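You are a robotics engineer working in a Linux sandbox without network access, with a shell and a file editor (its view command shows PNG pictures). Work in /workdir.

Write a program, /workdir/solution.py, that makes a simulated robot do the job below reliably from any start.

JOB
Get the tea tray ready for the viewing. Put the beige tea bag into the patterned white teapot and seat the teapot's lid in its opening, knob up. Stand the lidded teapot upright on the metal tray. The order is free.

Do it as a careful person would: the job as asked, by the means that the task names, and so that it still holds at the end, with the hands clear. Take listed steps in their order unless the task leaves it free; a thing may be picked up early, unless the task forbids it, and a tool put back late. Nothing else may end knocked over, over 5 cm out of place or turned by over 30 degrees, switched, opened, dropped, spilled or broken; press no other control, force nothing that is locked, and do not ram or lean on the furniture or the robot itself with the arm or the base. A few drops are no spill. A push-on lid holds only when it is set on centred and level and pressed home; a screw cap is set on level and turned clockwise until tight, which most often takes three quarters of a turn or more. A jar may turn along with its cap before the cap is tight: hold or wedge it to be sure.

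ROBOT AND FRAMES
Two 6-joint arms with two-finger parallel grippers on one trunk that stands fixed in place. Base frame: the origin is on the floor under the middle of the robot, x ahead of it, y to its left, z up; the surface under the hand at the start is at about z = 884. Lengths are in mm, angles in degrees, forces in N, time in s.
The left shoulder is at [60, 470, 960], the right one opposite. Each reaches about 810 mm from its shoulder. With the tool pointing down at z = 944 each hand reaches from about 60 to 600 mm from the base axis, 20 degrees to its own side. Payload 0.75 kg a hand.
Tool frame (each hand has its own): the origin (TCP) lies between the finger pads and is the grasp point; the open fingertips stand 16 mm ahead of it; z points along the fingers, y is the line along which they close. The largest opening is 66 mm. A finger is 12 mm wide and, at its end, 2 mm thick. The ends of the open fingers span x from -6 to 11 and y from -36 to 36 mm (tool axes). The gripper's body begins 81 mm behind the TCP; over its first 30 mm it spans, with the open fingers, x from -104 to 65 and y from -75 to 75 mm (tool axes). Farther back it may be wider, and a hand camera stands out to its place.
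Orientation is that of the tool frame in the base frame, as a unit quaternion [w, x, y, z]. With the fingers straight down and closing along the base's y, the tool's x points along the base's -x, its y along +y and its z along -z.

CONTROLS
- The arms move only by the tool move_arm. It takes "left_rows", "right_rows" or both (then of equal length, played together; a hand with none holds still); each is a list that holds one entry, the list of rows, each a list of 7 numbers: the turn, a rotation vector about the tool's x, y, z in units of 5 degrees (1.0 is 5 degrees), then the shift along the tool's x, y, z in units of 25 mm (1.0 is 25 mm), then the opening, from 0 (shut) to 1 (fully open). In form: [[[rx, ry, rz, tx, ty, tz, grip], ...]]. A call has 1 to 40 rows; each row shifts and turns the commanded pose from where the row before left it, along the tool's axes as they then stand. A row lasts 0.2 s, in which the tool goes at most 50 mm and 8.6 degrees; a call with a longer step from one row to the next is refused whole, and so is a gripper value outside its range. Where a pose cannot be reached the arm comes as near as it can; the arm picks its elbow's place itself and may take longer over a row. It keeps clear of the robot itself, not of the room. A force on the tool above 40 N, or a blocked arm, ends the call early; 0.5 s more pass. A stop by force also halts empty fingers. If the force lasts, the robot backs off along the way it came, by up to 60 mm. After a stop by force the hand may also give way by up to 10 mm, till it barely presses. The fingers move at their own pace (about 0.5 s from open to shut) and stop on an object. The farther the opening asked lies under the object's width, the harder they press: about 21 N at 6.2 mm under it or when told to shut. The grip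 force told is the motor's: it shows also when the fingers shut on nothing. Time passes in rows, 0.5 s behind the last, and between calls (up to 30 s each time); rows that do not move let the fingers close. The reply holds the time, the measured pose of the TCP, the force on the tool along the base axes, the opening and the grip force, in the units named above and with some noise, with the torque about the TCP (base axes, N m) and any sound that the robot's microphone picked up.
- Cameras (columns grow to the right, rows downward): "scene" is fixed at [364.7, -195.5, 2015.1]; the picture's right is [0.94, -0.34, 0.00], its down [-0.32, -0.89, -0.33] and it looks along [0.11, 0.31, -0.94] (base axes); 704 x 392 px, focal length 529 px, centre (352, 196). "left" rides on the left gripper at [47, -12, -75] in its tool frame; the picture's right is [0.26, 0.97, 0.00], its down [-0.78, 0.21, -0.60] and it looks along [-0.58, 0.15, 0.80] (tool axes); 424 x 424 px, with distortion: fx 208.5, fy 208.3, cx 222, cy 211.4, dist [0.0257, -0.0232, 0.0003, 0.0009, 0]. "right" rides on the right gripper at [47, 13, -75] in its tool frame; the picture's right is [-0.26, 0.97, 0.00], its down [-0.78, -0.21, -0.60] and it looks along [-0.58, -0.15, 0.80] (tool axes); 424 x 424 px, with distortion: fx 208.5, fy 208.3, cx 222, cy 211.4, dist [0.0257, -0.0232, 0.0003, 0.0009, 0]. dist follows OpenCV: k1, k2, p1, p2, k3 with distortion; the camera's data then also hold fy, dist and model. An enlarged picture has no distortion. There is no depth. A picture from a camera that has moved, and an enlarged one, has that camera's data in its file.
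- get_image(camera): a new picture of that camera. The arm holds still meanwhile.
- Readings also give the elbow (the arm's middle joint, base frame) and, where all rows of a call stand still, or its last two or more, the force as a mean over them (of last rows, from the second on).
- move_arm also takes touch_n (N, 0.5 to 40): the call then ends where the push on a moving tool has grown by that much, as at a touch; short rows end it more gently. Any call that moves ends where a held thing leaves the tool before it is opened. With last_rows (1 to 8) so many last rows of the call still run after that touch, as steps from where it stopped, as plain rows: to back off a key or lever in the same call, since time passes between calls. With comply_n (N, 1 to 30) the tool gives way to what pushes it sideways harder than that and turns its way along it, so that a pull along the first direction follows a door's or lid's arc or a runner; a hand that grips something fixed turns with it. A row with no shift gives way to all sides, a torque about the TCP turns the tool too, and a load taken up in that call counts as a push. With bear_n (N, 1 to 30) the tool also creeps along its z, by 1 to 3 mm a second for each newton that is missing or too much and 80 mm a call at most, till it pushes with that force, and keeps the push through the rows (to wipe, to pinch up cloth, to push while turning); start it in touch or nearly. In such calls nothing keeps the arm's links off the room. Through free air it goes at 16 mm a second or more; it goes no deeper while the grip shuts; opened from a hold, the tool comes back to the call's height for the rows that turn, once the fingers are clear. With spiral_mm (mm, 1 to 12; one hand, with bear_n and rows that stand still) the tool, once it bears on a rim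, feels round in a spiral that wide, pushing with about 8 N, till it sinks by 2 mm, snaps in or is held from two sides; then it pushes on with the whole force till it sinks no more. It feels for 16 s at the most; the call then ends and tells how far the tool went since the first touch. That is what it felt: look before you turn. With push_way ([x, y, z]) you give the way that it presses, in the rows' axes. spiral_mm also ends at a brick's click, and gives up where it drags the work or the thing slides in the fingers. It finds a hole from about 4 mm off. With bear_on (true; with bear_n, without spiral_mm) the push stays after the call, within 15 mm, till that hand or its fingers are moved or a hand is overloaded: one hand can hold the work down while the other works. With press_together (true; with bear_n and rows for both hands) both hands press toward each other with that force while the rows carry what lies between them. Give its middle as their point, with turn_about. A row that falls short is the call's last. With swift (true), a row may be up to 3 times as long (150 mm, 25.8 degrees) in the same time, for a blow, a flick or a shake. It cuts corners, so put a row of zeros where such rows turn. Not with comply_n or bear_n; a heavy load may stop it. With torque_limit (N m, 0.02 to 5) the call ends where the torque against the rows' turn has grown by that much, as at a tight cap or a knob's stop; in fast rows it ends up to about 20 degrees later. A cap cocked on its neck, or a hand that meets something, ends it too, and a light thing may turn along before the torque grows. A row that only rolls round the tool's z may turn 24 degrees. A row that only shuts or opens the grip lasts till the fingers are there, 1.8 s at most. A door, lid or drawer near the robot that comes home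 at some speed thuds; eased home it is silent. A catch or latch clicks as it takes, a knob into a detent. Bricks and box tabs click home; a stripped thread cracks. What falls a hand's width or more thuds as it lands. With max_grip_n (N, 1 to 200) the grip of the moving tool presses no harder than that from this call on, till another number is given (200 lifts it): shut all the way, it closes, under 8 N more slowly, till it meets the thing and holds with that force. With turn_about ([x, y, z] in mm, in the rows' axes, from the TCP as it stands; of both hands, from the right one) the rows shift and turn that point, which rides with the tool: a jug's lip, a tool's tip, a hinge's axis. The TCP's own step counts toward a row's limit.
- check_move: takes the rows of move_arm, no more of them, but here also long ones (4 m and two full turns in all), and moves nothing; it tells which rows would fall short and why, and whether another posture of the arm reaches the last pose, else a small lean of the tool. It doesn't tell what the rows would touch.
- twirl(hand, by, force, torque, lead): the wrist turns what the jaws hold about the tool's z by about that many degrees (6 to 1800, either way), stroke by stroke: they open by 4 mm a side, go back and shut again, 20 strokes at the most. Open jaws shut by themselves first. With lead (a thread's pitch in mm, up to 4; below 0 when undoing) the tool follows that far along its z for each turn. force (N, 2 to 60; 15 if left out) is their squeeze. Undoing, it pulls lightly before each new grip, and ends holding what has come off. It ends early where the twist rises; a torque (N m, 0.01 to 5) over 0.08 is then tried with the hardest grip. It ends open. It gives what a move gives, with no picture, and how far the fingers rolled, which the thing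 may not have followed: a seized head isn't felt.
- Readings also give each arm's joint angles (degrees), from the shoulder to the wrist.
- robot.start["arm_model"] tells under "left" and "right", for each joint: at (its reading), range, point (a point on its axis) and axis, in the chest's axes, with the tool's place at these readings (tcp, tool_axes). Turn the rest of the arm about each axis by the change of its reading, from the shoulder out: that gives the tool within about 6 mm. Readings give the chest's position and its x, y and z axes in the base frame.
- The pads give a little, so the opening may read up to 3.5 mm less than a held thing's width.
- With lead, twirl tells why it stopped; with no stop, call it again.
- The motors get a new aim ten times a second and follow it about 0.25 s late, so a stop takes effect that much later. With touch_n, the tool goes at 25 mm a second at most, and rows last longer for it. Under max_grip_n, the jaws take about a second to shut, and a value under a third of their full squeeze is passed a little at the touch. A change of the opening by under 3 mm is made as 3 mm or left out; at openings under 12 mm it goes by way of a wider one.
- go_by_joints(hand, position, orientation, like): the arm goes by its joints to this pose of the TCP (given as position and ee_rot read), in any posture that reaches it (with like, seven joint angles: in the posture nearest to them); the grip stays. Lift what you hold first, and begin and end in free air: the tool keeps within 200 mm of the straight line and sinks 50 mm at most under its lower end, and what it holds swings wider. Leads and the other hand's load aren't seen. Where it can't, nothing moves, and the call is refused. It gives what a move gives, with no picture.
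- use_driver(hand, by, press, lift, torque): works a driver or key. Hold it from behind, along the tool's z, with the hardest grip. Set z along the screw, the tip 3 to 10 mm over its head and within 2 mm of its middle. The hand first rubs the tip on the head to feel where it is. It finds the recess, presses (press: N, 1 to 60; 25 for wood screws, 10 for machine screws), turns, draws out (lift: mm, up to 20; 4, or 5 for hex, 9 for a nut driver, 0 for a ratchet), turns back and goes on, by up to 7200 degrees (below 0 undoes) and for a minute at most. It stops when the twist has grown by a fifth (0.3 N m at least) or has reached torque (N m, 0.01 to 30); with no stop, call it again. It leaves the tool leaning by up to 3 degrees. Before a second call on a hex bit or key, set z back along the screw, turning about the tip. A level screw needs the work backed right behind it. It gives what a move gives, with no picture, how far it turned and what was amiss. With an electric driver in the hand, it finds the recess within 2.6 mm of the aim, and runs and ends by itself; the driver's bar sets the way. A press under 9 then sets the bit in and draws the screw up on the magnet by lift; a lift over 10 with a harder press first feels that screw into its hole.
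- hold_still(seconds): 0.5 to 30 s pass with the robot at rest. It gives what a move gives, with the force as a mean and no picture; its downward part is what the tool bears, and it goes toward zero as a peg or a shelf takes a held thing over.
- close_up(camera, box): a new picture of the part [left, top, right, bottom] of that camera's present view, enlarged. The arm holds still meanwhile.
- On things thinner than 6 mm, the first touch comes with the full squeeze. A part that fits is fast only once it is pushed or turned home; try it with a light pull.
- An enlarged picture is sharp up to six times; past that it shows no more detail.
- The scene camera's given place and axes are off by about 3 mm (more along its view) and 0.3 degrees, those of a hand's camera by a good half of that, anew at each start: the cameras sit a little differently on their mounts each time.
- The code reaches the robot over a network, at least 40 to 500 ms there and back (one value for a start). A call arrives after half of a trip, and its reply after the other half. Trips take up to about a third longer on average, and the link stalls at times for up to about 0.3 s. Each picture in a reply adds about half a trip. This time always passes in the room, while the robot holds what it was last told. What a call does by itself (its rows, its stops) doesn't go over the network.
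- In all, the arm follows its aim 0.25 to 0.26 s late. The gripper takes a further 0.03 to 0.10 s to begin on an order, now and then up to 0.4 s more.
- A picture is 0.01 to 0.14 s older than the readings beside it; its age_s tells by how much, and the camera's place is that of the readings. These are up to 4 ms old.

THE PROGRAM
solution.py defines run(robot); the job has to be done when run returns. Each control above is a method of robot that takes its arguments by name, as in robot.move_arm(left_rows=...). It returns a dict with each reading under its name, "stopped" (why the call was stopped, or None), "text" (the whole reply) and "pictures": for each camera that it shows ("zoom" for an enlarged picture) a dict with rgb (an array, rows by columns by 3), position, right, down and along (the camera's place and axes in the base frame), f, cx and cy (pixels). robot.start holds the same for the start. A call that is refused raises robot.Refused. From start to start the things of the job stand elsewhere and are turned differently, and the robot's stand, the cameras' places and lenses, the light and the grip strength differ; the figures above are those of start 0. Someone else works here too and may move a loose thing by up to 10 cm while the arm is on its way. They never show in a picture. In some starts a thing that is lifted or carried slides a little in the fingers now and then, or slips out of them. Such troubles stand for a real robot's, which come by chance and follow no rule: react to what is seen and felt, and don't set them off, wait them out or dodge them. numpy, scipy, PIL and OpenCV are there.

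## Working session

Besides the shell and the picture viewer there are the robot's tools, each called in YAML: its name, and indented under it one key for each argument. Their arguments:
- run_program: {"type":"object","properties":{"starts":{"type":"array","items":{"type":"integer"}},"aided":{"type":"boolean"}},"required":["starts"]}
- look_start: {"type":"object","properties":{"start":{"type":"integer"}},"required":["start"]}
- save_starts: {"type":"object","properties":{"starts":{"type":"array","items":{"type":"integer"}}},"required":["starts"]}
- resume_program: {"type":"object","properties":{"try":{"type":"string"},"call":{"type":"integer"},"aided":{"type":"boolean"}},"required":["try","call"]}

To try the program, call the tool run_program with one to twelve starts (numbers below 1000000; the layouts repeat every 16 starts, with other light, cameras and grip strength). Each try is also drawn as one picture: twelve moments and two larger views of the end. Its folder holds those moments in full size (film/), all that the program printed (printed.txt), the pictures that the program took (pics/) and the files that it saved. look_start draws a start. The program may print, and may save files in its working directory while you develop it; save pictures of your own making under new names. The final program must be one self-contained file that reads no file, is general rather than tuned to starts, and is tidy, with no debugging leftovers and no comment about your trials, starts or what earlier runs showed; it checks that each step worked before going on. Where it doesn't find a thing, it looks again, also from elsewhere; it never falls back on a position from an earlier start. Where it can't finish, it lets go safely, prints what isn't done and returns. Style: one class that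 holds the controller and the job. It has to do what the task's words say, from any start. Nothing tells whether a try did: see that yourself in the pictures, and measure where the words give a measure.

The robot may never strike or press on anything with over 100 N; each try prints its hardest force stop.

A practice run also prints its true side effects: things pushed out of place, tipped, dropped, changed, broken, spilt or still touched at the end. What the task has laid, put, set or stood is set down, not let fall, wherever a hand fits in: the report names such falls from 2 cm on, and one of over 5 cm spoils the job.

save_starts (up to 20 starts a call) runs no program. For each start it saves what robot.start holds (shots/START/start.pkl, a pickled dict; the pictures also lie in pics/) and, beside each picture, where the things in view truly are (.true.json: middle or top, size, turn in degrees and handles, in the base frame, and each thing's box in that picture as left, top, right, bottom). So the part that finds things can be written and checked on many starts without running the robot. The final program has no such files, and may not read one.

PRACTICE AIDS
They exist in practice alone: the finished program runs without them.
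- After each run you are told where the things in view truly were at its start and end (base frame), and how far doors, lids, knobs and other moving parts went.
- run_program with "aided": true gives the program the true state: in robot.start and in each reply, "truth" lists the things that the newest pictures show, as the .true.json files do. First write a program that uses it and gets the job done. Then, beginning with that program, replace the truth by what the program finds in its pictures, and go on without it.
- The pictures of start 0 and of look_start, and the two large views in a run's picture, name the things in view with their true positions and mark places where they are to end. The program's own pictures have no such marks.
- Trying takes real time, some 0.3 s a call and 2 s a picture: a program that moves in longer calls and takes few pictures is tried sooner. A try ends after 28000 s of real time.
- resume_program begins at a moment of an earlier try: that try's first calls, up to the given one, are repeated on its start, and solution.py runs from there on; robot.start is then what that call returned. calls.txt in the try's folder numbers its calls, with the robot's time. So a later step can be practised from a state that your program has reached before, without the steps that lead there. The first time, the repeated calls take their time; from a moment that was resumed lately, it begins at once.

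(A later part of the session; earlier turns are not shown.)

View /workdir/tmp/a.png

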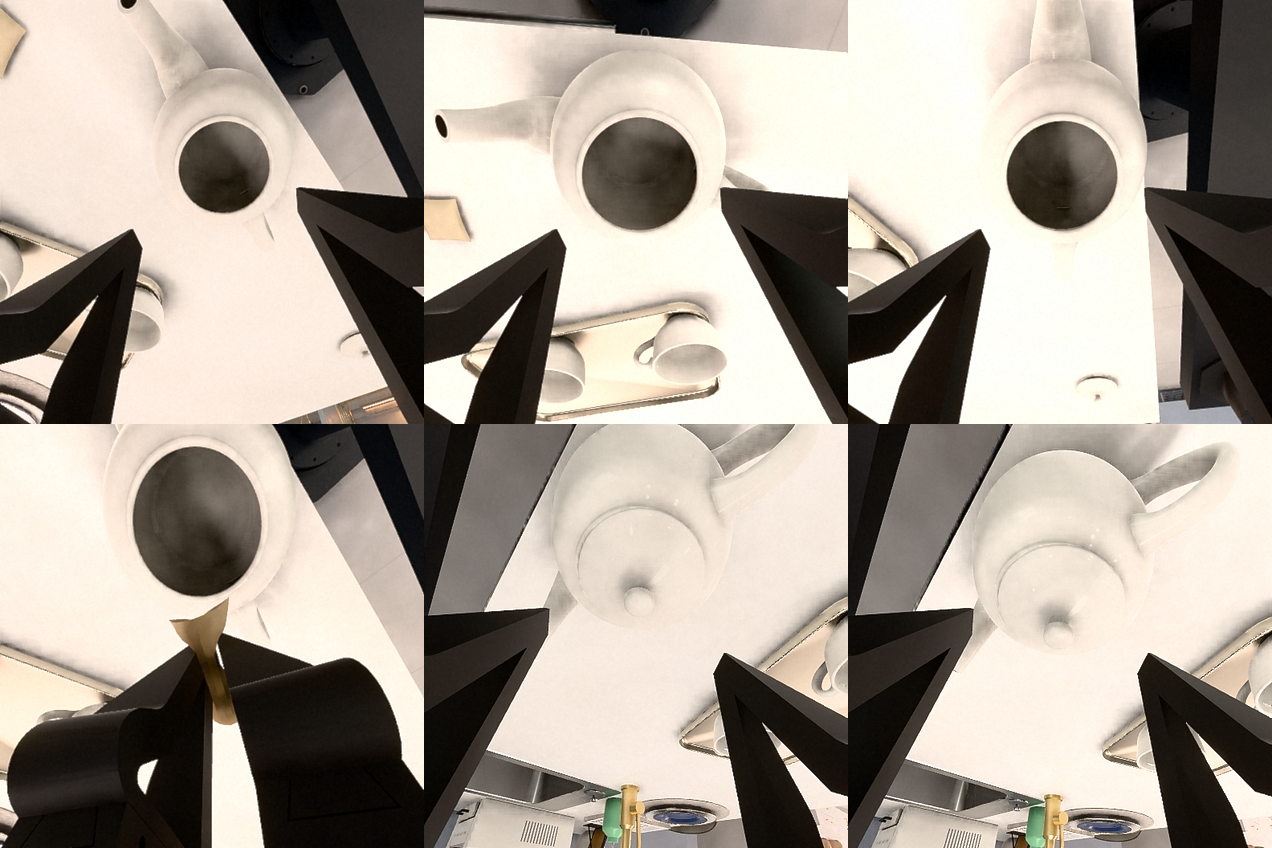

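```bash
cd /workdir && ls && cat core.py
```

```text
build.sh
core.py
dev.py
exp.py
job.py
pics
runs
shots
solution.py
start0
tmp
import math
from types import SimpleNamespace

import cv2
import numpy as np
from scipy.ndimage import gaussian_filter1d, grey_erosion, maximum_filter1d
from scipy.optimize import least_squares
from scipy.spatial.transform import Rotation

# Lengths are in mm and angles in degrees; heights of things count from the surface they stand on.
COUNTER_Z = 885.0
UP = np.array([0.0, 0.0, 1.0])

SIDES = {"left": -1, "right": 1}
UPPER_ARM, FOREARM, HAND, ELBOW_CRANK = 305.94, 300.0, 200.0, 11.31
JOINT_LOW = np.array([-170, -98, 26, -165, 12, -168])
JOINT_HIGH = np.array([170, 66, 165, 165, 122, 168])
JOINT_SLACK = np.array([0.18, 0.65, 0.45, 0.12, 0.2, 0.15])
ARM_ERROR_SPREAD = np.array([2, 1.5, 1.5, 4, 2, 3.5, 0.5, 0.5, 6, 6, 3, 0.5])
FINGERTIP = np.array([3.5, 0.0, 15.5])
HAND_VIEW = [60, 10, 384, 334]

RIM = SimpleNamespace(radius=33.05, bead=-2.0, height=93.0, contrast=1)
LID = SimpleNamespace(radius=32.5, bead=2.0, height=7.0, contrast=0)
CUP = SimpleNamespace(radius=41.5, bead=-1.5, height=60.5, contrast=1)
LID_SEAT, KNOB_HEIGHT = 87.0, 28.0
TRAY_FLAT, TRAY_FLOOR, TRAY_RIM = np.array([165.0, 105.0]), 4.0, 16.0
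CLEAR_Z = COUNTER_Z + 200

# Ways to hold the pot: side (0 handle, 180 spout), the fingertips' place from its axis and foot, lean and roll.
BRACED = SimpleNamespace(side=0, out=59.0, up=39.0, lean=40.0, roll=0.0)
PINCHES = [SimpleNamespace(side=side, out=out, up=up, lean=lean, roll=roll) for side, out, up, lean, roll in
           ((0, 88, 52, 0, 0), (0, 88, 52, 0, 180), (180, 81, 60, 35, 0))]
# The pot and the hand on its handle as upright columns: place along and across the handle's way, radius, underside.
POT_COLUMNS = np.array([[0, 0, 47, 0], [0, 0, 56, 16], [-72, 0, 15, 25], [-92, 0, 11, 55], [62, 0, 8, 11],
                        [88, 0, 11, 28], [70, 16, 11, 32], [70, -16, 11, 32], [95, 16, 16, 52], [95, -16, 16, 52],
                        [150, 0, 30, 55]])
LOW_LIFT, HIGH_LIFT, NEVER = 38.0, 92.0, 1e6


class Unfinished(Exception):
    pass


class TeaTray:
    def __init__(self, robot):
        self.robot = robot
        self.reading = dict(robot.start)
        self.opening = {hand: 1.0 for hand in SIDES}
        self.slack = {hand: np.zeros(6) for hand in SIDES}
        self.mount = {}
        for hand in SIDES:
            p, R = self.read_pose(hand)
            view = self.as_view(robot.start["pictures"][hand])
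            self.mount[hand] = SimpleNamespace(eye=R.T @ (view.eye - p), axes=R.T @ view.axes, shift=np.zeros(3))
        n = len(ARM_ERROR_SPREAD)
        self.slot = {"left": slice(0, n), "right": slice(n, 2 * n)}
        for i, name in enumerate(("pot", "lid", "bag", "cup")):
            self.slot[name] = slice(2 * n + 2 * i, 2 * n + 2 * i + 2)
        self.belief = np.zeros(2 * n + 8)
        self.doubt = np.diag(np.r_[ARM_ERROR_SPREAD, ARM_ERROR_SPREAD, [1000.0] * 8] ** 2)

    # ---- geometry

    @staticmethod
    def about(degrees, i, j):
        """Rotations that turn axis i toward axis j, for one angle or an array of them."""
        angle = np.radians(degrees)
        R = np.zeros(np.shape(angle) + (3, 3))
        R[..., i, i] = R[..., j, j] = np.cos(angle)
        R[..., j, i], R[..., i, j], R[..., 3 - i - j, 3 - i - j] = np.sin(angle), -np.sin(angle), 1
        return R

    def about_z(self, degrees):
        return self.about(degrees, 0, 1)

    def about_y(self, degrees):
        return self.about(degrees, 2, 0)

    @staticmethod
    def turn(vector):
        return cv2.Rodrigues(np.radians(np.array(vector, float)))[0]

    @staticmethod
    def turn_of(R):
        return Rotation.from_matrix(R).as_rotvec(degrees=True)

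    @staticmethod
    def heading(vector):
        return np.degrees(np.arctan2(vector[..., 1], vector[..., 0]))

    @staticmethod
    def wrap(degrees):
        return (degrees + 180) % 360 - 180

    def way(self, degrees):
        return self.about_z(degrees)[..., 0]

    def attitude(self, heading, lean=0.0, roll=0.0):
        """Fingers down, then leant toward the heading, then rolled about their own axis."""
        return self.about_z(heading) @ self.about_y(180 - lean) @ self.about_z(roll)

    @staticmethod
    def shoulder(hand):
        return np.array([60.0, -470.0 * SIDES[hand], 960.0])

    def forward(self, hand, q):
        side = SIDES[hand]
        base = self.about_z(side * q[0])
        forearm = base @ self.about_y(q[1] + q[2])
        R = forearm @ self.about_z(side * q[3]) @ self.about_y(q[4]) @ self.about_z(side * q[5])
        elbow = UPPER_ARM * (base @ self.about_y(q[1] + ELBOW_CRANK))[:, 2]
        return self.shoulder(hand) + elbow + FOREARM * forearm[:, 2] + HAND * R[:, 2], R

    def inverse(self, hand, p, R):
        side = SIDES[hand]
        wrist = p - HAND * R[..., 2] - self.shoulder(hand)
        span = np.clip(np.linalg.norm(wrist, axis=-1), 20.0, UPPER_ARM + FOREARM - 0.01)
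        pitch = np.arctan2(np.linalg.norm(wrist[..., :2], axis=-1), wrist[..., 2])
        upper = np.degrees(pitch - np.arccos((UPPER_ARM**2 + span**2 - FOREARM**2) / (2 * UPPER_ARM * span)))
        lower = np.degrees(pitch + np.arccos((FOREARM**2 + span**2 - UPPER_ARM**2) / (2 * FOREARM * span)))
        yaw = self.heading(wrist)
        M = (self.about_z(yaw) @ self.about_y(lower)).swapaxes(-1, -2) @ R
        return np.stack([side * yaw, upper - ELBOW_CRANK, lower - upper + ELBOW_CRANK, side * self.heading(M[..., 2]),
                         np.degrees(np.arccos(np.clip(M[..., 2, 2], -1, 1))),
                         side * self.heading(M[..., 2, :] * [-1, 1, 0])], axis=-1)

    # ---- where the hands truly are

    def read_pose(self, hand):
        quaternion = np.roll(self.reading[hand + "_ee_rot"], -1)
        return np.array(self.reading[hand + "_position"], float), Rotation.from_quat(quaternion).as_matrix()

    def joints(self, hand):
        return self.inverse(hand, *self.read_pose(hand))

    def true_pose(self, hand, q=None, belief=None):
        """The tool's pose with the arm's estimated joint offsets, sag and mounting errors."""
        q = self.joints(hand) if q is None else q
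        error = (self.belief if belief is None else belief)[self.slot[hand]]
        bent = q + error[:6]
        bent[1] += error[11] * (math.sin(math.radians(q[1] + ELBOW_CRANK)) + 0.4 * math.sin(math.radians(q[1] + q[2])))
        p, R = self.forward(hand, bent)
        return p + error[8:11], R @ self.turn([error[6], error[7], 0])

    def joints_for(self, hand, p, R):
        """The joint readings at which the tool truly has this pose."""
        read_p, read_R = p, R
        for _ in range(4):
            q = self.inverse(hand, read_p, read_R)
            true_p, true_R = self.true_pose(hand, q)
            at_p, at_R = self.forward(hand, q)
            read_p, read_R = at_p + p - true_p, R @ true_R.T @ at_R
        return self.inverse(hand, read_p, read_R)

    @staticmethod
    def leeway(q):
        return np.min(np.minimum(q - JOINT_LOW, JOINT_HIGH - q), axis=-1)

    def forget(self, name):
        slot = self.slot[name]
        self.doubt[slot, :] = self.doubt[:, slot] = 0
        self.doubt[slot, slot] = np.eye(2) * 1000.0**2

    def learn(self, name, misfit, spread):
        """One Kalman step that drives misfit(belief) to zero. Tells whether the thing was still where believed."""
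        stayed = True
        for _ in range(2):
            miss = misfit(self.belief)
            slope = np.array([(misfit(self.belief + step) - miss) / 0.01 for step in 0.01 * np.eye(len(self.belief))]).T
            expected = slope @ self.doubt @ slope.T + np.diag(np.square(spread))
            if not stayed or miss[:2] @ np.linalg.solve(expected[:2, :2], miss[:2]) < 16:
                break
            self.forget(name)
            stayed = False
        gain = self.doubt @ slope.T @ np.linalg.inv(expected)
        self.belief = self.belief - gain @ miss
        self.doubt = self.doubt - gain @ expected @ gain.T
        return stayed

    def learn_from_scene(self, name, point):
        return self.learn(name, lambda belief: point[:2] - belief[self.slot[name]], [1.5, 1.5])

    def learn_from_hand(self, view, name, point, normal, height, spread):
        """Takes in a hand's sight of a level thing of known height; gives its place under the new estimate."""
        p, R = view.pose
        point, normal = R.T @ (point - p), R.T @ normal

        def misfit(belief):
            p, R = self.true_pose(view.hand, view.joints, belief)
            return np.r_[p + R @ point - np.r_[belief[self.slot[name]], height], np.degrees((R @ normal)[:2])]

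        self.learn(name, misfit, spread)
        self.place_view(view)
        return view.pose[0] + view.pose[1] @ point

    # ---- motion

    def call(self, control, **arguments):
        reply = getattr(self.robot, control)(**arguments)
        self.reading.update(reply)
        return reply

    def follow(self, hand, path, **options):
        """Runs through joint readings, one a row, leading each joint by the slack that its friction takes up."""
        last = self.joints(hand)
        p, R = self.forward(hand, last + self.slack[hand])
        rows = []
        for q in path:
            self.slack[hand] = np.clip(self.slack[hand] + 8 * (q - last), -JOINT_SLACK, JOINT_SLACK)
            last = q
            next_p, next_R = self.forward(hand, q + self.slack[hand])
            turn = self.turn_of(R.T @ next_R)
            parts = math.ceil(max(np.linalg.norm(turn) / 8.4, np.linalg.norm(next_p - p) / 48, 1e-6))
            for _ in range(parts):
                rows.append([*(turn / parts / 5), *(R.T @ (next_p - p) / parts / 25), self.opening[hand]])
                R = R @ self.turn(turn / parts)
            p = next_p
        for i in range(0, len(rows), 40):
            chunk = [[float(v) for v in row] for row in rows[i:i + 40]]
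            reply = self.call("move_arm", **{hand + "_rows": [chunk]}, **options)
            if reply["stopped"]:
                self.slack[hand] = np.zeros(6)
                return reply["stopped"]
        return None

    @staticmethod
    def pace(rows):
        """Fractions of a way, eased at both ends."""
        s = np.linspace(0, 1, math.ceil(1.3 * rows + 1e-6) + 1)[1:]
        return s - 0.3 * np.sin(2 * np.pi * s) / (2 * np.pi)

    def persist(self, hand, path, **options):
        """Follows a path; friction in a stretched arm can trip the force stop, so there it goes on after one."""
        for _ in range(6):
            stopped = self.follow(hand, path, **options)
            if not stopped or "force" not in stopped or self.joints(hand)[2] > 60:
                break
            path = path[np.abs(np.array(path) - self.joints(hand)).max(axis=1).argmin():]
        return stopped

    def swing(self, hand, p, R):
        """Goes to a pose by the joints; for free air only."""
        start, end = self.joints(hand), self.joints_for(hand, p, R)
        rows = max(np.max(np.abs(end - start) / [5, 5, 6, 7, 7, 7.5]), 1)
        return self.persist(hand, [start + s * (end - start) for s in self.pace(rows)])

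    def line(self, hand, p, R=None, step=20.0, **options):
        """Goes to a pose on a straight line, by step mm a row."""
        from_p, from_R = self.true_pose(hand)
        turn = np.zeros(3) if R is None else self.turn_of(R @ from_R.T)
        rows = max(np.linalg.norm(p - from_p) / step, np.linalg.norm(turn) / min(6.0, step / 2))
        path = [self.joints_for(hand, from_p + s * (p - from_p), self.turn(s * turn) @ from_R) for s in self.pace(rows)]
        return self.persist(hand, path, **options)

    def settle(self, hand, p, R, within=1.0, step=20.0):
        """Goes to a pose and takes out what friction and sag leave over."""
        for _ in range(6):
            stopped = self.line(hand, p, R, step)
            if stopped or np.linalg.norm(self.true_pose(hand)[0] - p) < within:
                return stopped
        return None

    def grip(self, hand, width, **options):
        self.opening[hand] = width / 66.0
        row = [0.0] * 6 + [self.opening[hand]]
        self.call("move_arm", **{hand + "_rows": [[row] * 3]}, **options)
        return self.reading[hand + "_grip_width"]

    # ---- pictures

    @staticmethod
    def as_view(picture):
        axes = np.array([picture["right"], picture["down"], picture["along"]], float).T
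        rgb = np.ascontiguousarray(picture["rgb"], np.uint8)
        return SimpleNamespace(eye=np.array(picture["position"], float), axes=Rotation.from_matrix(axes).as_matrix(),
                               f=picture["f"], centre=np.array([picture["cx"], picture["cy"]]) - 0.5, rgb=rgb,
                               grey=cv2.cvtColor(rgb, cv2.COLOR_RGB2GRAY).astype(np.float32))

    def hand_view(self, hand, box=HAND_VIEW):
        view = self.as_view(self.call("close_up", camera=hand, box=box)["pictures"]["zoom"])
        R = view.axes @ self.mount[hand].axes.T
        view.hand, view.joints = hand, self.inverse(hand, view.eye - R @ self.mount[hand].eye, R)
        self.place_view(view)
        return view

    def place_view(self, view):
        mount = self.mount[view.hand]
        view.pose = p, R = self.true_pose(view.hand, view.joints)
        view.eye, view.axes = p + R @ (mount.eye + mount.shift), R @ mount.axes

    def scene_view(self, point=None, reach=None):
        """The scene camera's picture, enlarged to show reach mm all round the point."""
        if point is None:
            return self.as_view(self.call("get_image", camera="scene")["pictures"]["scene"])
        whole = self.as_view(self.robot.start["pictures"]["scene"])
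        size = np.array(whole.grey.shape[::-1])
        half = size / 2 * np.clip(2 * reach * whole.f / np.linalg.norm(point - whole.eye) / size[1], 1 / 6, 1)
        middle = np.clip(self.project(whole, point), half, size - half)
        box = [int(v) for v in np.r_[middle - half, middle + half].round()]
        return self.as_view(self.call("close_up", camera="scene", box=box)["pictures"]["zoom"])

    @staticmethod
    def project(view, points):
        d = (points - view.eye) @ view.axes
        return d[..., :2] / np.maximum(d[..., 2:], 1e-3) * view.f + view.centre

    @staticmethod
    def sample(image, pixels):
        """The image at these pixels; NaN outside of it."""
        flat = np.clip(pixels, -9, 9999).astype(np.float32).reshape(-1, pixels.shape[-2], 2)
        values = cv2.remap(image, flat[..., 0], flat[..., 1], cv2.INTER_LINEAR, borderValue=(math.nan,) * 4)
        return values.reshape(pixels.shape[:-1] + image.shape[2:])

    def edges(self, view, points, outward, reach, contrast):
        """Seeks the strongest edge across each point; contrast is +1 if brighter outside, 0 if either may be."""
        at = self.project(view, points)
        normal = self.project(view, points + 0.1 * outward) - at
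        normal /= np.linalg.norm(normal, axis=1, keepdims=True) + 1e-12
        along = normal[:, ::-1] * [-1, 1]
        steps = np.arange(-reach - 2, reach + 2.01, 0.5)
        profile = np.mean([self.sample(view.grey, (at + k * along)[:, None] + steps[:, None] * normal[:, None])
                           for k in range(-2, 3)], axis=0)
        slope = np.nan_to_num(2 * gaussian_filter1d(profile, 2.0, axis=1, order=1, mode="nearest"))
        slope = slope * contrast if contrast else np.abs(slope)
        best = slope[:, 4:-4].argmax(axis=1) + 4
        before, peak, after = (slope[np.arange(len(best)), best + k] for k in (-1, 0, 1))
        offset = steps[best] + 0.5 * np.clip(0.5 * (before - after) / np.minimum(before - 2 * peak + after, -1e-6), -1, 1)
        return at + offset[:, None] * normal, normal, peak

    def fit_outline(self, view, outline, start, firmness, contrast, reaches, usable=True):
        """Fits outline(x) -> (points, outward ways) to the picture's edges. Gives x and which points agree."""
        x = start = np.array(start, float)
        for reach in reaches:
            found, normal, strength = self.edges(view, *outline(x), reach, contrast)
            used = (strength > 1.0) & usable

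            def gaps(x):
                return np.sum((self.project(view, outline(x)[0]) - found) * normal, axis=1)

            x = least_squares(lambda x: np.r_[gaps(x)[used], (x - start) * firmness], x,
                              loss="cauchy", f_scale=0.3, max_nfev=30).x
        return x, used & (np.abs(gaps(x)) < 0.7)

    def ring_outline(self, view, ring, centre, lean=np.eye(3), count=120):
        angle = np.arange(count) * 2 * np.pi / count
        spoke = np.stack([np.cos(angle), np.sin(angle), 0 * angle], axis=1) @ lean.T
        points = centre + ring.radius * spoke
        outward = np.cross(np.cross(lean[:, 2], spoke), view.eye - points)
        outward /= np.linalg.norm(outward, axis=1, keepdims=True)
        return points + ring.bead * outward, outward

    def seek_ring(self, view, ring, near, reach, step=1.5):
        """The best place for a level ring within reach of a point, and its mean contrast."""
        grey = cv2.GaussianBlur(view.grey, (0, 0), 1.0)
        steps = np.arange(-reach, reach + 0.1, step)
        centres = near + np.stack(np.meshgrid(steps, steps, [0.0]), axis=-1).reshape(-1, 3)
        spokes = np.array([self.way(a) for a in range(0, 360, 8)])
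        gap = max(1.5 * np.linalg.norm(near - view.eye) / view.f, 0.8 * step)
        outer, inner = (self.sample(grey, self.project(view, centres[:, None] + (ring.radius + ring.bead + d) * spokes))
                        for d in (gap, -gap))
        rise = np.nan_to_num(outer - inner)
        score = np.clip(rise * ring.contrast, -40, 40) if ring.contrast else np.minimum(np.abs(rise), 12)
        score = score.mean(axis=1)
        return centres[score.argmax()], score.max()

    def fit_ring(self, view, ring, centre, rise=0.02, tilt=0.02, lean=np.eye(3), usable=True, reaches=(7, 4, 2, 2)):
        """A ring's centre and normal and the share of it that is seen; rise and tilt hold height and lean back."""
        def outline(x):
            return self.ring_outline(view, ring, x[:3], self.turn([x[3], x[4], 0]) @ lean)

        x, agrees = self.fit_outline(view, outline, np.r_[centre, 0, 0], np.array([1e-3, 1e-3, rise, tilt, tilt]),
                                     ring.contrast, reaches, usable)
        return x[:3], (self.turn([x[3], x[4], 0]) @ lean)[:, 2], agrees.mean()

    def find_mount(self, view):
        """Finds how the camera truly sits on the hand from the outline of the open fingertips."""
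        points, edge, outward = [], [], []
        for side in (-1, 1):
            for back in range(2, 26, 2):
                points.append([-1.5 - 0.33 * back, side * (33 + 0.085 * back), 15.2 - back])
                edge.append([0.33, -0.085 * side, 1])
                outward.append([-1, 0, 0])
            for x in range(7):
                points.append([0.5 + x, side * 33, 15.2])
                edge.append([1, 0, 0])
                outward.append([0, 0, 1])
        mount = self.mount[view.hand]
        own = SimpleNamespace(**{**vars(view), "eye": mount.eye, "axes": mount.axes})
        across = np.cross(edge, points - mount.eye)
        across *= np.sign(np.sum(across * outward, axis=1, keepdims=True)) / np.linalg.norm(across, axis=1, keepdims=True)
        shift, agrees = self.fit_outline(own, lambda x: (points - x, across), np.zeros(3), 1e-3, 1, (14, 8, 3, 3))
        if agrees.mean() > 0.8 and np.linalg.norm(shift) < 12:
            mount.shift = shift
            self.place_view(view)
            return True
        return False
```

```bash
cd /workdir && cat job.py
```

```text
    # ---- getting about

    def reaches(self, hand, poses):
        return min(self.leeway(self.joints_for(hand, p, R)) for p, R in poses)

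    def stance(self, hand, points, headings=None, rolls=(0,), most=60):
        """The most upright attitude in which the TCP reaches all the points and can back off from them."""
        if headings is None:
            headings = [self.heading(points[0] - self.shoulder(hand))]
        for lean in range(0, most + 1, 3):
            options = [self.attitude(heading, lean, roll) for heading in headings for roll in rolls]
            for R in options:
                if self.reaches(hand, [(p - back * R[:, 2], R) for p in points for back in (0, 70)]) > 10:
                    return R
        return None

    def overhead(self, hand, p, R):
        """The pose raised to the height for free travel, and drawn in if that is out of reach."""
        p = np.r_[p[:2], max(p[2], CLEAR_Z)]
        inward = self.way(self.heading(self.shoulder(hand) - p))
        while self.joints_for(hand, p, R)[2] < JOINT_LOW[2] + 5:
            p = p + 10 * inward
        return p

    def rise(self, hand):
        p, R = self.true_pose(hand)
        if p[2] < CLEAR_Z - 15:
            self.line(hand, self.overhead(hand, p, R), R, 30)

    def travel(self, hand, p, R):
        """Goes over everything to a pose in free air."""
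        self.rise(hand)
        top = self.overhead(hand, p, R)
        self.swing(hand, top, R)
        if top[2] > p[2] + 1:
            self.line(hand, p, R, 25)

    def park(self, hand):
        heading = 60 if hand == "left" else 0
        place = self.shoulder(hand) + 240 * self.way(heading) + 210 * UP
        if np.linalg.norm(self.true_pose(hand)[0] - place) > 60:
            self.travel(hand, place, self.attitude(heading))

    def touch_down(self, hand, depth, step=1.5):
        """Goes on sinking in small steps until something bears the tool; tells whether it did within that depth."""
        top = z = self.true_pose(hand)[0][2]
        free = self.reading[hand + "_force"][2]
        for _ in range(int(depth / step) + 8):
            row = [0.0, 0.0, 0.0, *(float(v) for v in -step / 25 * self.true_pose(hand)[1][2]), self.opening[hand]]
            self.call("move_arm", **{hand + "_rows": [[row]]})
            sunk, push = z - self.true_pose(hand)[0][2], self.reading[hand + "_force"][2]
            z -= sunk
            self.note('touch', round(z, 1), round(sunk, 2), self.reading[hand + "_force"], round(free, 1))
            if push > free + 7:
                return True
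            if z < top - depth:
                return False
            if sunk > 0.6 * step:
                free += np.clip(push - free, -1.0, 1.0)
        return False

    # ---- the tea bag

    def put_bag_in(self):
        hand, R = self.hand_for_bag()
        self.take_up(hand)
        self.calibrate(hand)
        hand, R = self.hand_for_bag([hand])
        self.travel(hand, self.bag.at - 70 * R[:, 2], R)
        for back in (70, 35):
            self.line(hand, self.bag.at - back * R[:, 2], R)
            self.see_bag(hand)
            hand, R = self.hand_for_bag([hand])
        self.grip(hand, 56)
        self.settle(hand, self.bag.at + 24 * UP - R @ FINGERTIP, R, 2)
        self.line(hand, self.bag.at + 8 * UP - R @ FINGERTIP, R, 6)
        self.touch_down(hand, 18)
        self.grip(hand, 0)
        self.note('bag grip', self.reading[hand + "_grip_width"], self.reading[hand + "_grip_force"])
        self.line(hand, self.true_pose(hand)[0] - 40 * R[:, 2])
        self.peek(hand, 'bag held')
        mouth = self.pot.at + RIM.height * UP
        R = self.stance(hand, [mouth, mouth + 20 * UP])
        self.travel(hand, mouth + 70 * UP - 40 * R[:, 0], R)
        self.see_pot(hand)
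        mouth = self.pot.at + RIM.height * UP
        self.line(hand, mouth + 25 * UP - R @ FINGERTIP, R)
        self.peek(hand, 'bag over')
        self.settle(hand, mouth + 15 * UP - R @ FINGERTIP, R)
        self.line(hand, mouth - 30 * UP - R @ FINGERTIP, R, 8)
        for depth, width in ((30, 22), (15, 38)):
            self.line(hand, mouth - depth * UP - R @ FINGERTIP, R, 8)
            self.grip(hand, width)
        self.line(hand, mouth + 50 * UP, R)
        self.grip(hand, 66)
        self.peek(hand, 'bag in')

    def hand_for_bag(self, hands=tuple(SIDES)):
        best = None
        for hand in hands:
            out = self.heading(self.bag.at - self.shoulder(hand))
            square = out + (self.bag.yaw - out + 45) % 90 - 45
            R = self.stance(hand, [self.bag.at + 15 * UP], [square, (square + out) / 2])
            over = self.stance(hand, [self.pot.at + (RIM.height + 20) * UP], most=45)
            if R is not None and over is not None:
                cost = (R[2, 2] + 1) + 6 * (over[2, 2] + 1)
                if best is None or cost < best[0]:
                    best = cost, hand, R
        return best[1:]

    def take_up(self, hand):
        for other in SIDES:
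            if other != hand:
                self.park(other)

    def calibrate(self, hand):
        """Learns how the arm and its camera truly stand from looks at the pot."""
        if self.mount[hand].shift.any():
            return
        for back, roll in ((110, 0), (70, 45), (60, -30)):
            self.look_at_pot(hand, back, roll)

    def look_at_pot(self, hand, back, roll=0):
        for _ in range(3):
            top = self.pot.at + RIM.height * UP
            R = self.stance(hand, [top + 30 * UP], rolls=(roll, 0))
            if np.linalg.norm(self.true_pose(hand)[0] - top) > 200:
                self.travel(hand, top - back * R[:, 2], R)
            else:
                self.line(hand, top - back * R[:, 2], R)
            self.see_pot(hand)
            if np.linalg.norm(self.pot.at + RIM.height * UP - top) < 25:
                return

    # ---- the lid

    def put_lid_on(self):
        hand = "left"
        self.take_up(hand)
        self.calibrate(hand)
        knob, seated = self.lid + KNOB_HEIGHT * UP, self.pot.at + (LID_SEAT + KNOB_HEIGHT) * UP
        lean = max(math.degrees(math.acos(-self.stance(hand, [p])[2, 2])) for p in (knob, seated + 15 * UP))
        R = self.attitude(self.heading(knob - self.shoulder(hand)), lean)
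        self.travel(hand, knob - 80 * R[:, 2], R)
        for back in (80, 35):
            self.line(hand, self.lid + KNOB_HEIGHT * UP - back * R[:, 2], R)
            self.see_lid(hand)
        self.grip(hand, 36)
        pad = FINGERTIP - [0, 0, 6.5]
        self.settle(hand, self.lid + KNOB_HEIGHT * UP - R @ pad, R, 0.6, 10)
        self.grip(hand, 0)
        self.note('lid grip', self.reading[hand + "_grip_width"], self.reading[hand + "_grip_force"])
        p, R = self.true_pose(hand)
        held, level = R.T @ (self.lid - p), R
        self.line(hand, p + 15 * UP, R, 8)
        self.peek(hand, 'lid held')
        R = self.about_z(self.heading(seated - self.shoulder(hand)) - self.heading(knob - self.shoulder(hand))) @ level
        seat = self.pot.at + LID_SEAT * UP
        self.travel(hand, seat + 40 * UP + 55 * R[:, 1] - R @ held, R)
        self.see_pot(hand)
        seat = self.pot.at + LID_SEAT * UP
        self.line(hand, seat + 25 * UP + 45 * R[:, 1] - R @ held, R)
        self.see_pot(hand)
        seat = self.pot.at + LID_SEAT * UP
        self.line(hand, seat + 18 * UP - R @ held, R)
        self.settle(hand, seat + 12 * UP - R @ held, R, 0.8, 8)
        self.peek(hand, 'lid over')
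        for height in (8, 4, 1):
            self.line(hand, seat + height * UP - R @ held, R, 4)
            self.note('lid step', self.true_pose(hand)[0] + R @ held - seat, self.reading[hand + "_force"])
        self.peek(hand, 'lid down')
        self.grip(hand, 36)
        self.line(hand, self.true_pose(hand)[0] - 45 * R[:, 2], R)
        self.grip(hand, 66)
        self.pot.lidded = True
        self.see_pot(hand)

    # ---- the pot

    def hold_pose(self, hold, at, yaw):
        R = self.attitude(yaw + hold.side + 180, hold.lean, hold.roll)
        return at + hold.out * self.way(yaw + hold.side) + hold.up * UP - R @ FINGERTIP, R

    def on_tray(self, points):
        """How far points lie beyond the tray's flat, along its length and its width."""
        return np.abs((points[..., :2] - self.tray.at[:2]) @ self.about_z(self.tray.yaw)[:2, :2]) - TRAY_FLAT

    def room(self, at, yaw):
        """How far the held pot stays from the cups and from the tray when its foot is at these places."""
        cups = rim = np.inf
        for along, across, radius, underside in POT_COLUMNS:
            column = at + self.about_z(yaw) @ [along, across, underside]
            for cup in self.cups:
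                for centre, size in ((cup, 44), (cup + 60 * self.way(self.tray.yaw), 10)):
                    gap = np.linalg.norm((column - centre)[..., :2], axis=-1) - radius - size
                    cups = np.minimum(cups, np.where(column[..., 2] < cup[2] + CUP.height + 14, gap, np.inf))
            if underside < TRAY_RIM + 6:
                rim = np.minimum(rim, np.linalg.norm(np.maximum(self.on_tray(column) - 15, 0), axis=-1) - radius)
        return cups, rim

    def strain(self, hand, p, R):
        """The cost of poses near the joints' limits; a nearly straight elbow turns friction into false force."""
        error = self.belief[self.slot[hand]]
        q = self.inverse(hand, p - error[8:11], R) - error[:6]
        leeway = self.leeway(q)
        cost = 3 * np.maximum(12 - leeway, 0) + 0.15 * np.maximum(58 - q[..., 2], 0) ** 2
        return np.where((leeway > 3) & (q[..., 2] > 36), cost, NEVER)

    def taking_cost(self, hand, hold, at, yaw):
        p, R = self.hold_pose(hold, at, yaw)
        back = p - 45 * R[..., 2]
        return 4 * sum(self.strain(hand, q, R) for q in (p, back, back + 50 * UP))

    @staticmethod
    def flood(ends, toll, steps):
        """The least cost from each node of a lattice to an end."""
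        cost = np.minimum(ends + toll, NEVER)
        while True:
            better = np.minimum(cost, toll + grey_erosion(cost, structure=-steps, mode="wrap"))
            if np.array_equal(better, cost):
                return cost
            cost = better

    def plan_pot(self):
        """The next move of the pot: onto the tray or, where that is awkward, to a better stand on the counter."""
        x, y, z = self.pot.at
        xs = x + 15 * np.arange(-int(max(x - self.front, 0) / 15) - 1, (830 - x) / 15)
        ys = y + 15 * np.arange(-int((y + 330) / 15), (600 - y) / 15)
        yaw = self.pot.yaw + 10.0 * np.arange(36)
        at = np.stack(np.meshgrid(xs, ys, [COUNTER_Z], indexing="ij"), axis=-1)
        here = np.abs(xs - x).argmin(), np.abs(ys - y).argmin(), 0
        fence = np.pad(np.zeros((len(xs) - 2, len(ys) - 2, 1)), [(1, 1), (1, 1), (0, 0)], constant_values=NEVER)
        steps = 15 * np.linalg.norm(np.indices((3, 3, 3)) - 1, axis=0)

        def squeeze(room):
            return np.where(room > 7, 0.2 * np.maximum(30 - room, 0) ** 2, NEVER)

        low_room, floor_room, (cup_room, rim_room) = (self.room(at + lift * UP, yaw)[:n] for lift, n in
                                                      ((LOW_LIFT, 1), (TRAY_FLOOR, 1), (0, 2)))
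        inset = -self.on_tray(at).max(axis=-1) - 35
        plans, onward = [], NEVER
        for hand in SIDES:
            low, high = (self.strain(hand, *self.hold_pose(BRACED, at + lift * UP, yaw)) for lift in (LOW_LIFT, HIGH_LIFT))
            over = high + 150 < low + squeeze(low_room[0])
            toll = fence + np.where(over, high + 150, low + squeeze(low_room[0]))
            cost = self.flood(6 * (squeeze(floor_room[0]) + squeeze(inset) + low), toll, steps)
            total = cost + self.taking_cost(hand, BRACED, at, yaw) + 150 * (not self.mount[hand].shift.any())
            onward = np.minimum(onward, total)
            plans.append((total[here], hand, BRACED, cost, toll, np.where(over, HIGH_LIFT, LOW_LIFT), True))
        if min(plan[0] for plan in plans) > 2500:
            clear = np.minimum(cup_room, rim_room + 10)
            toll_here = squeeze(np.maximum(clear, 8 * (clear >= clear[here] - 2)))
            stands = onward + 6 * squeeze(clear) + NEVER * (np.abs(at[..., 1] - y) > 160)
            for hand in SIDES:
                for hold in (BRACED, *PINCHES):
                    taking = self.taking_cost(hand, hold, self.pot.at, self.pot.yaw)
                    if taking < NEVER:
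                        lift = 10.0 * (hold is BRACED)
                        toll = fence + toll_here + 20 + self.strain(hand, *self.hold_pose(hold, at + lift * UP, yaw))
                        cost = self.flood(stands, toll, steps)
                        extra = 700 + 500 * (hold is not BRACED) + 500 * (hold.side > 0)
                        plans.append((cost[here] + taking + extra, hand, hold, cost, toll, np.full(cost.shape, lift), False))
        total, hand, hold, cost, toll, lifts, final = min(plans, key=lambda plan: plan[0])
        if total >= NEVER:
            return None
        nodes = [np.array(here)]
        moves = np.indices((3, 3, 3)).reshape(3, -1).T - 1
        while True:
            around = nodes[-1] + moves
            rest = cost[around[:, 0], around[:, 1], around[:, 2] % 36] + steps.ravel()
            rest[13] = np.inf
            if rest.min() + toll[nodes[-1][0], nodes[-1][1], nodes[-1][2] % 36] > cost[nodes[-1][0], nodes[-1][1], nodes[-1][2] % 36] + 1e-6:
                break
            nodes.append(around[rest.argmin()])
        i, j, k = np.array(nodes).T
        way = np.c_[xs[i], ys[j], COUNTER_Z + maximum_filter1d(lifts[i, j, k % 36], 3), self.pot.yaw + 10.0 * k]
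        return SimpleNamespace(hand=hand, hold=hold, way=way, final=final, cost=total)

    def put_pot_on_tray(self):
        plan = self.plan_pot()
        hand = plan.hand
        self.take_up(hand)
        self.calibrate(hand)
        if plan.final:
            self.look_at_cups(hand)
        self.look_at_pot(hand, 70)
        plan = self.plan_pot()
        self.note('plan', plan.hand, vars(plan.hold), round(plan.cost), plan.way[[0, -1]].round().tolist())
        if plan.hand != hand:
            return False
        hold = plan.hold
        p, R = self.hold_pose(hold, self.pot.at, self.pot.yaw)
        self.travel(hand, p - 45 * R[:, 2] + 50 * UP, R)
        self.peek(hand, 'handle far')
        self.line(hand, p - 45 * R[:, 2], R)
        self.peek(hand, 'handle near')
        if np.linalg.norm((self.pot_truth()[0] - self.pot.at)[:2]) > 15:
            self.note('POT MOVED at handle')
            self.rise(hand)
            return False
        self.grip(hand, 40)
        self.settle(hand, p + 6 * self.way(self.pot.yaw + hold.side), R, 1.5, 10)
        self.line(hand, p, R, 4)
        self.grip(hand, 0)
        self.note('pot grip', self.reading[hand + "_grip_width"], self.reading[hand + "_grip_force"])
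        self.peek(hand, 'pot shut')
        way = plan.way
        self.settle(hand, p + (way[0, 2] - self.pot.at[2]) * UP, R, 2, 8)
        self.peek(hand, 'pot up')
        way = np.array([np.interp(np.linspace(0, len(way) - 1, 2 * len(way)), np.arange(len(way)), column) for column in way.T]).T
        way = gaussian_filter1d(np.pad(way, [(4, 4), (0, 0)], "edge"), 1.5, axis=0, mode="nearest")[2:]
        for part in np.array_split(way, math.ceil(len(way) / 18)):
            self.persist(hand, [self.joints_for(hand, *self.hold_pose(hold, node[:3], node[3])) for node in part])
            self.peek(hand, 'pot carried')
            self.note('  F', self.reading[hand + "_force"], self.joints(hand))
        x, y, _, yaw = way[-1]
        at = np.r_[x, y, COUNTER_Z + TRAY_FLOOR * plan.final]
        p, R = self.hold_pose(hold, at, yaw)
        if hold is BRACED:
            self.line(hand, p + 12 * UP, R, 5)
            self.touch_down(hand, 25, 2)
        self.peek(hand, 'pot down')
        self.grip(hand, 30)
        p = self.true_pose(hand)[0]
        self.line(hand, p - 60 * R[:, 2], R, 12)
        self.grip(hand, 66)
        self.pot.at, self.pot.yaw = at, yaw
        self.forget("pot")
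        self.rise(hand)
        self.look_at_pot(hand, 70)
        return plan.final

    def look_at_cups(self, hand):
        cup = min(self.cups, key=lambda cup: np.linalg.norm(cup - self.shoulder(hand)))
        top = cup + CUP.height * UP
        R = self.stance(hand, [top + 30 * UP], most=50)
        if R is not None:
            self.travel(hand, top - 70 * R[:, 2], R)
            self.see_cup(hand, cup)
```

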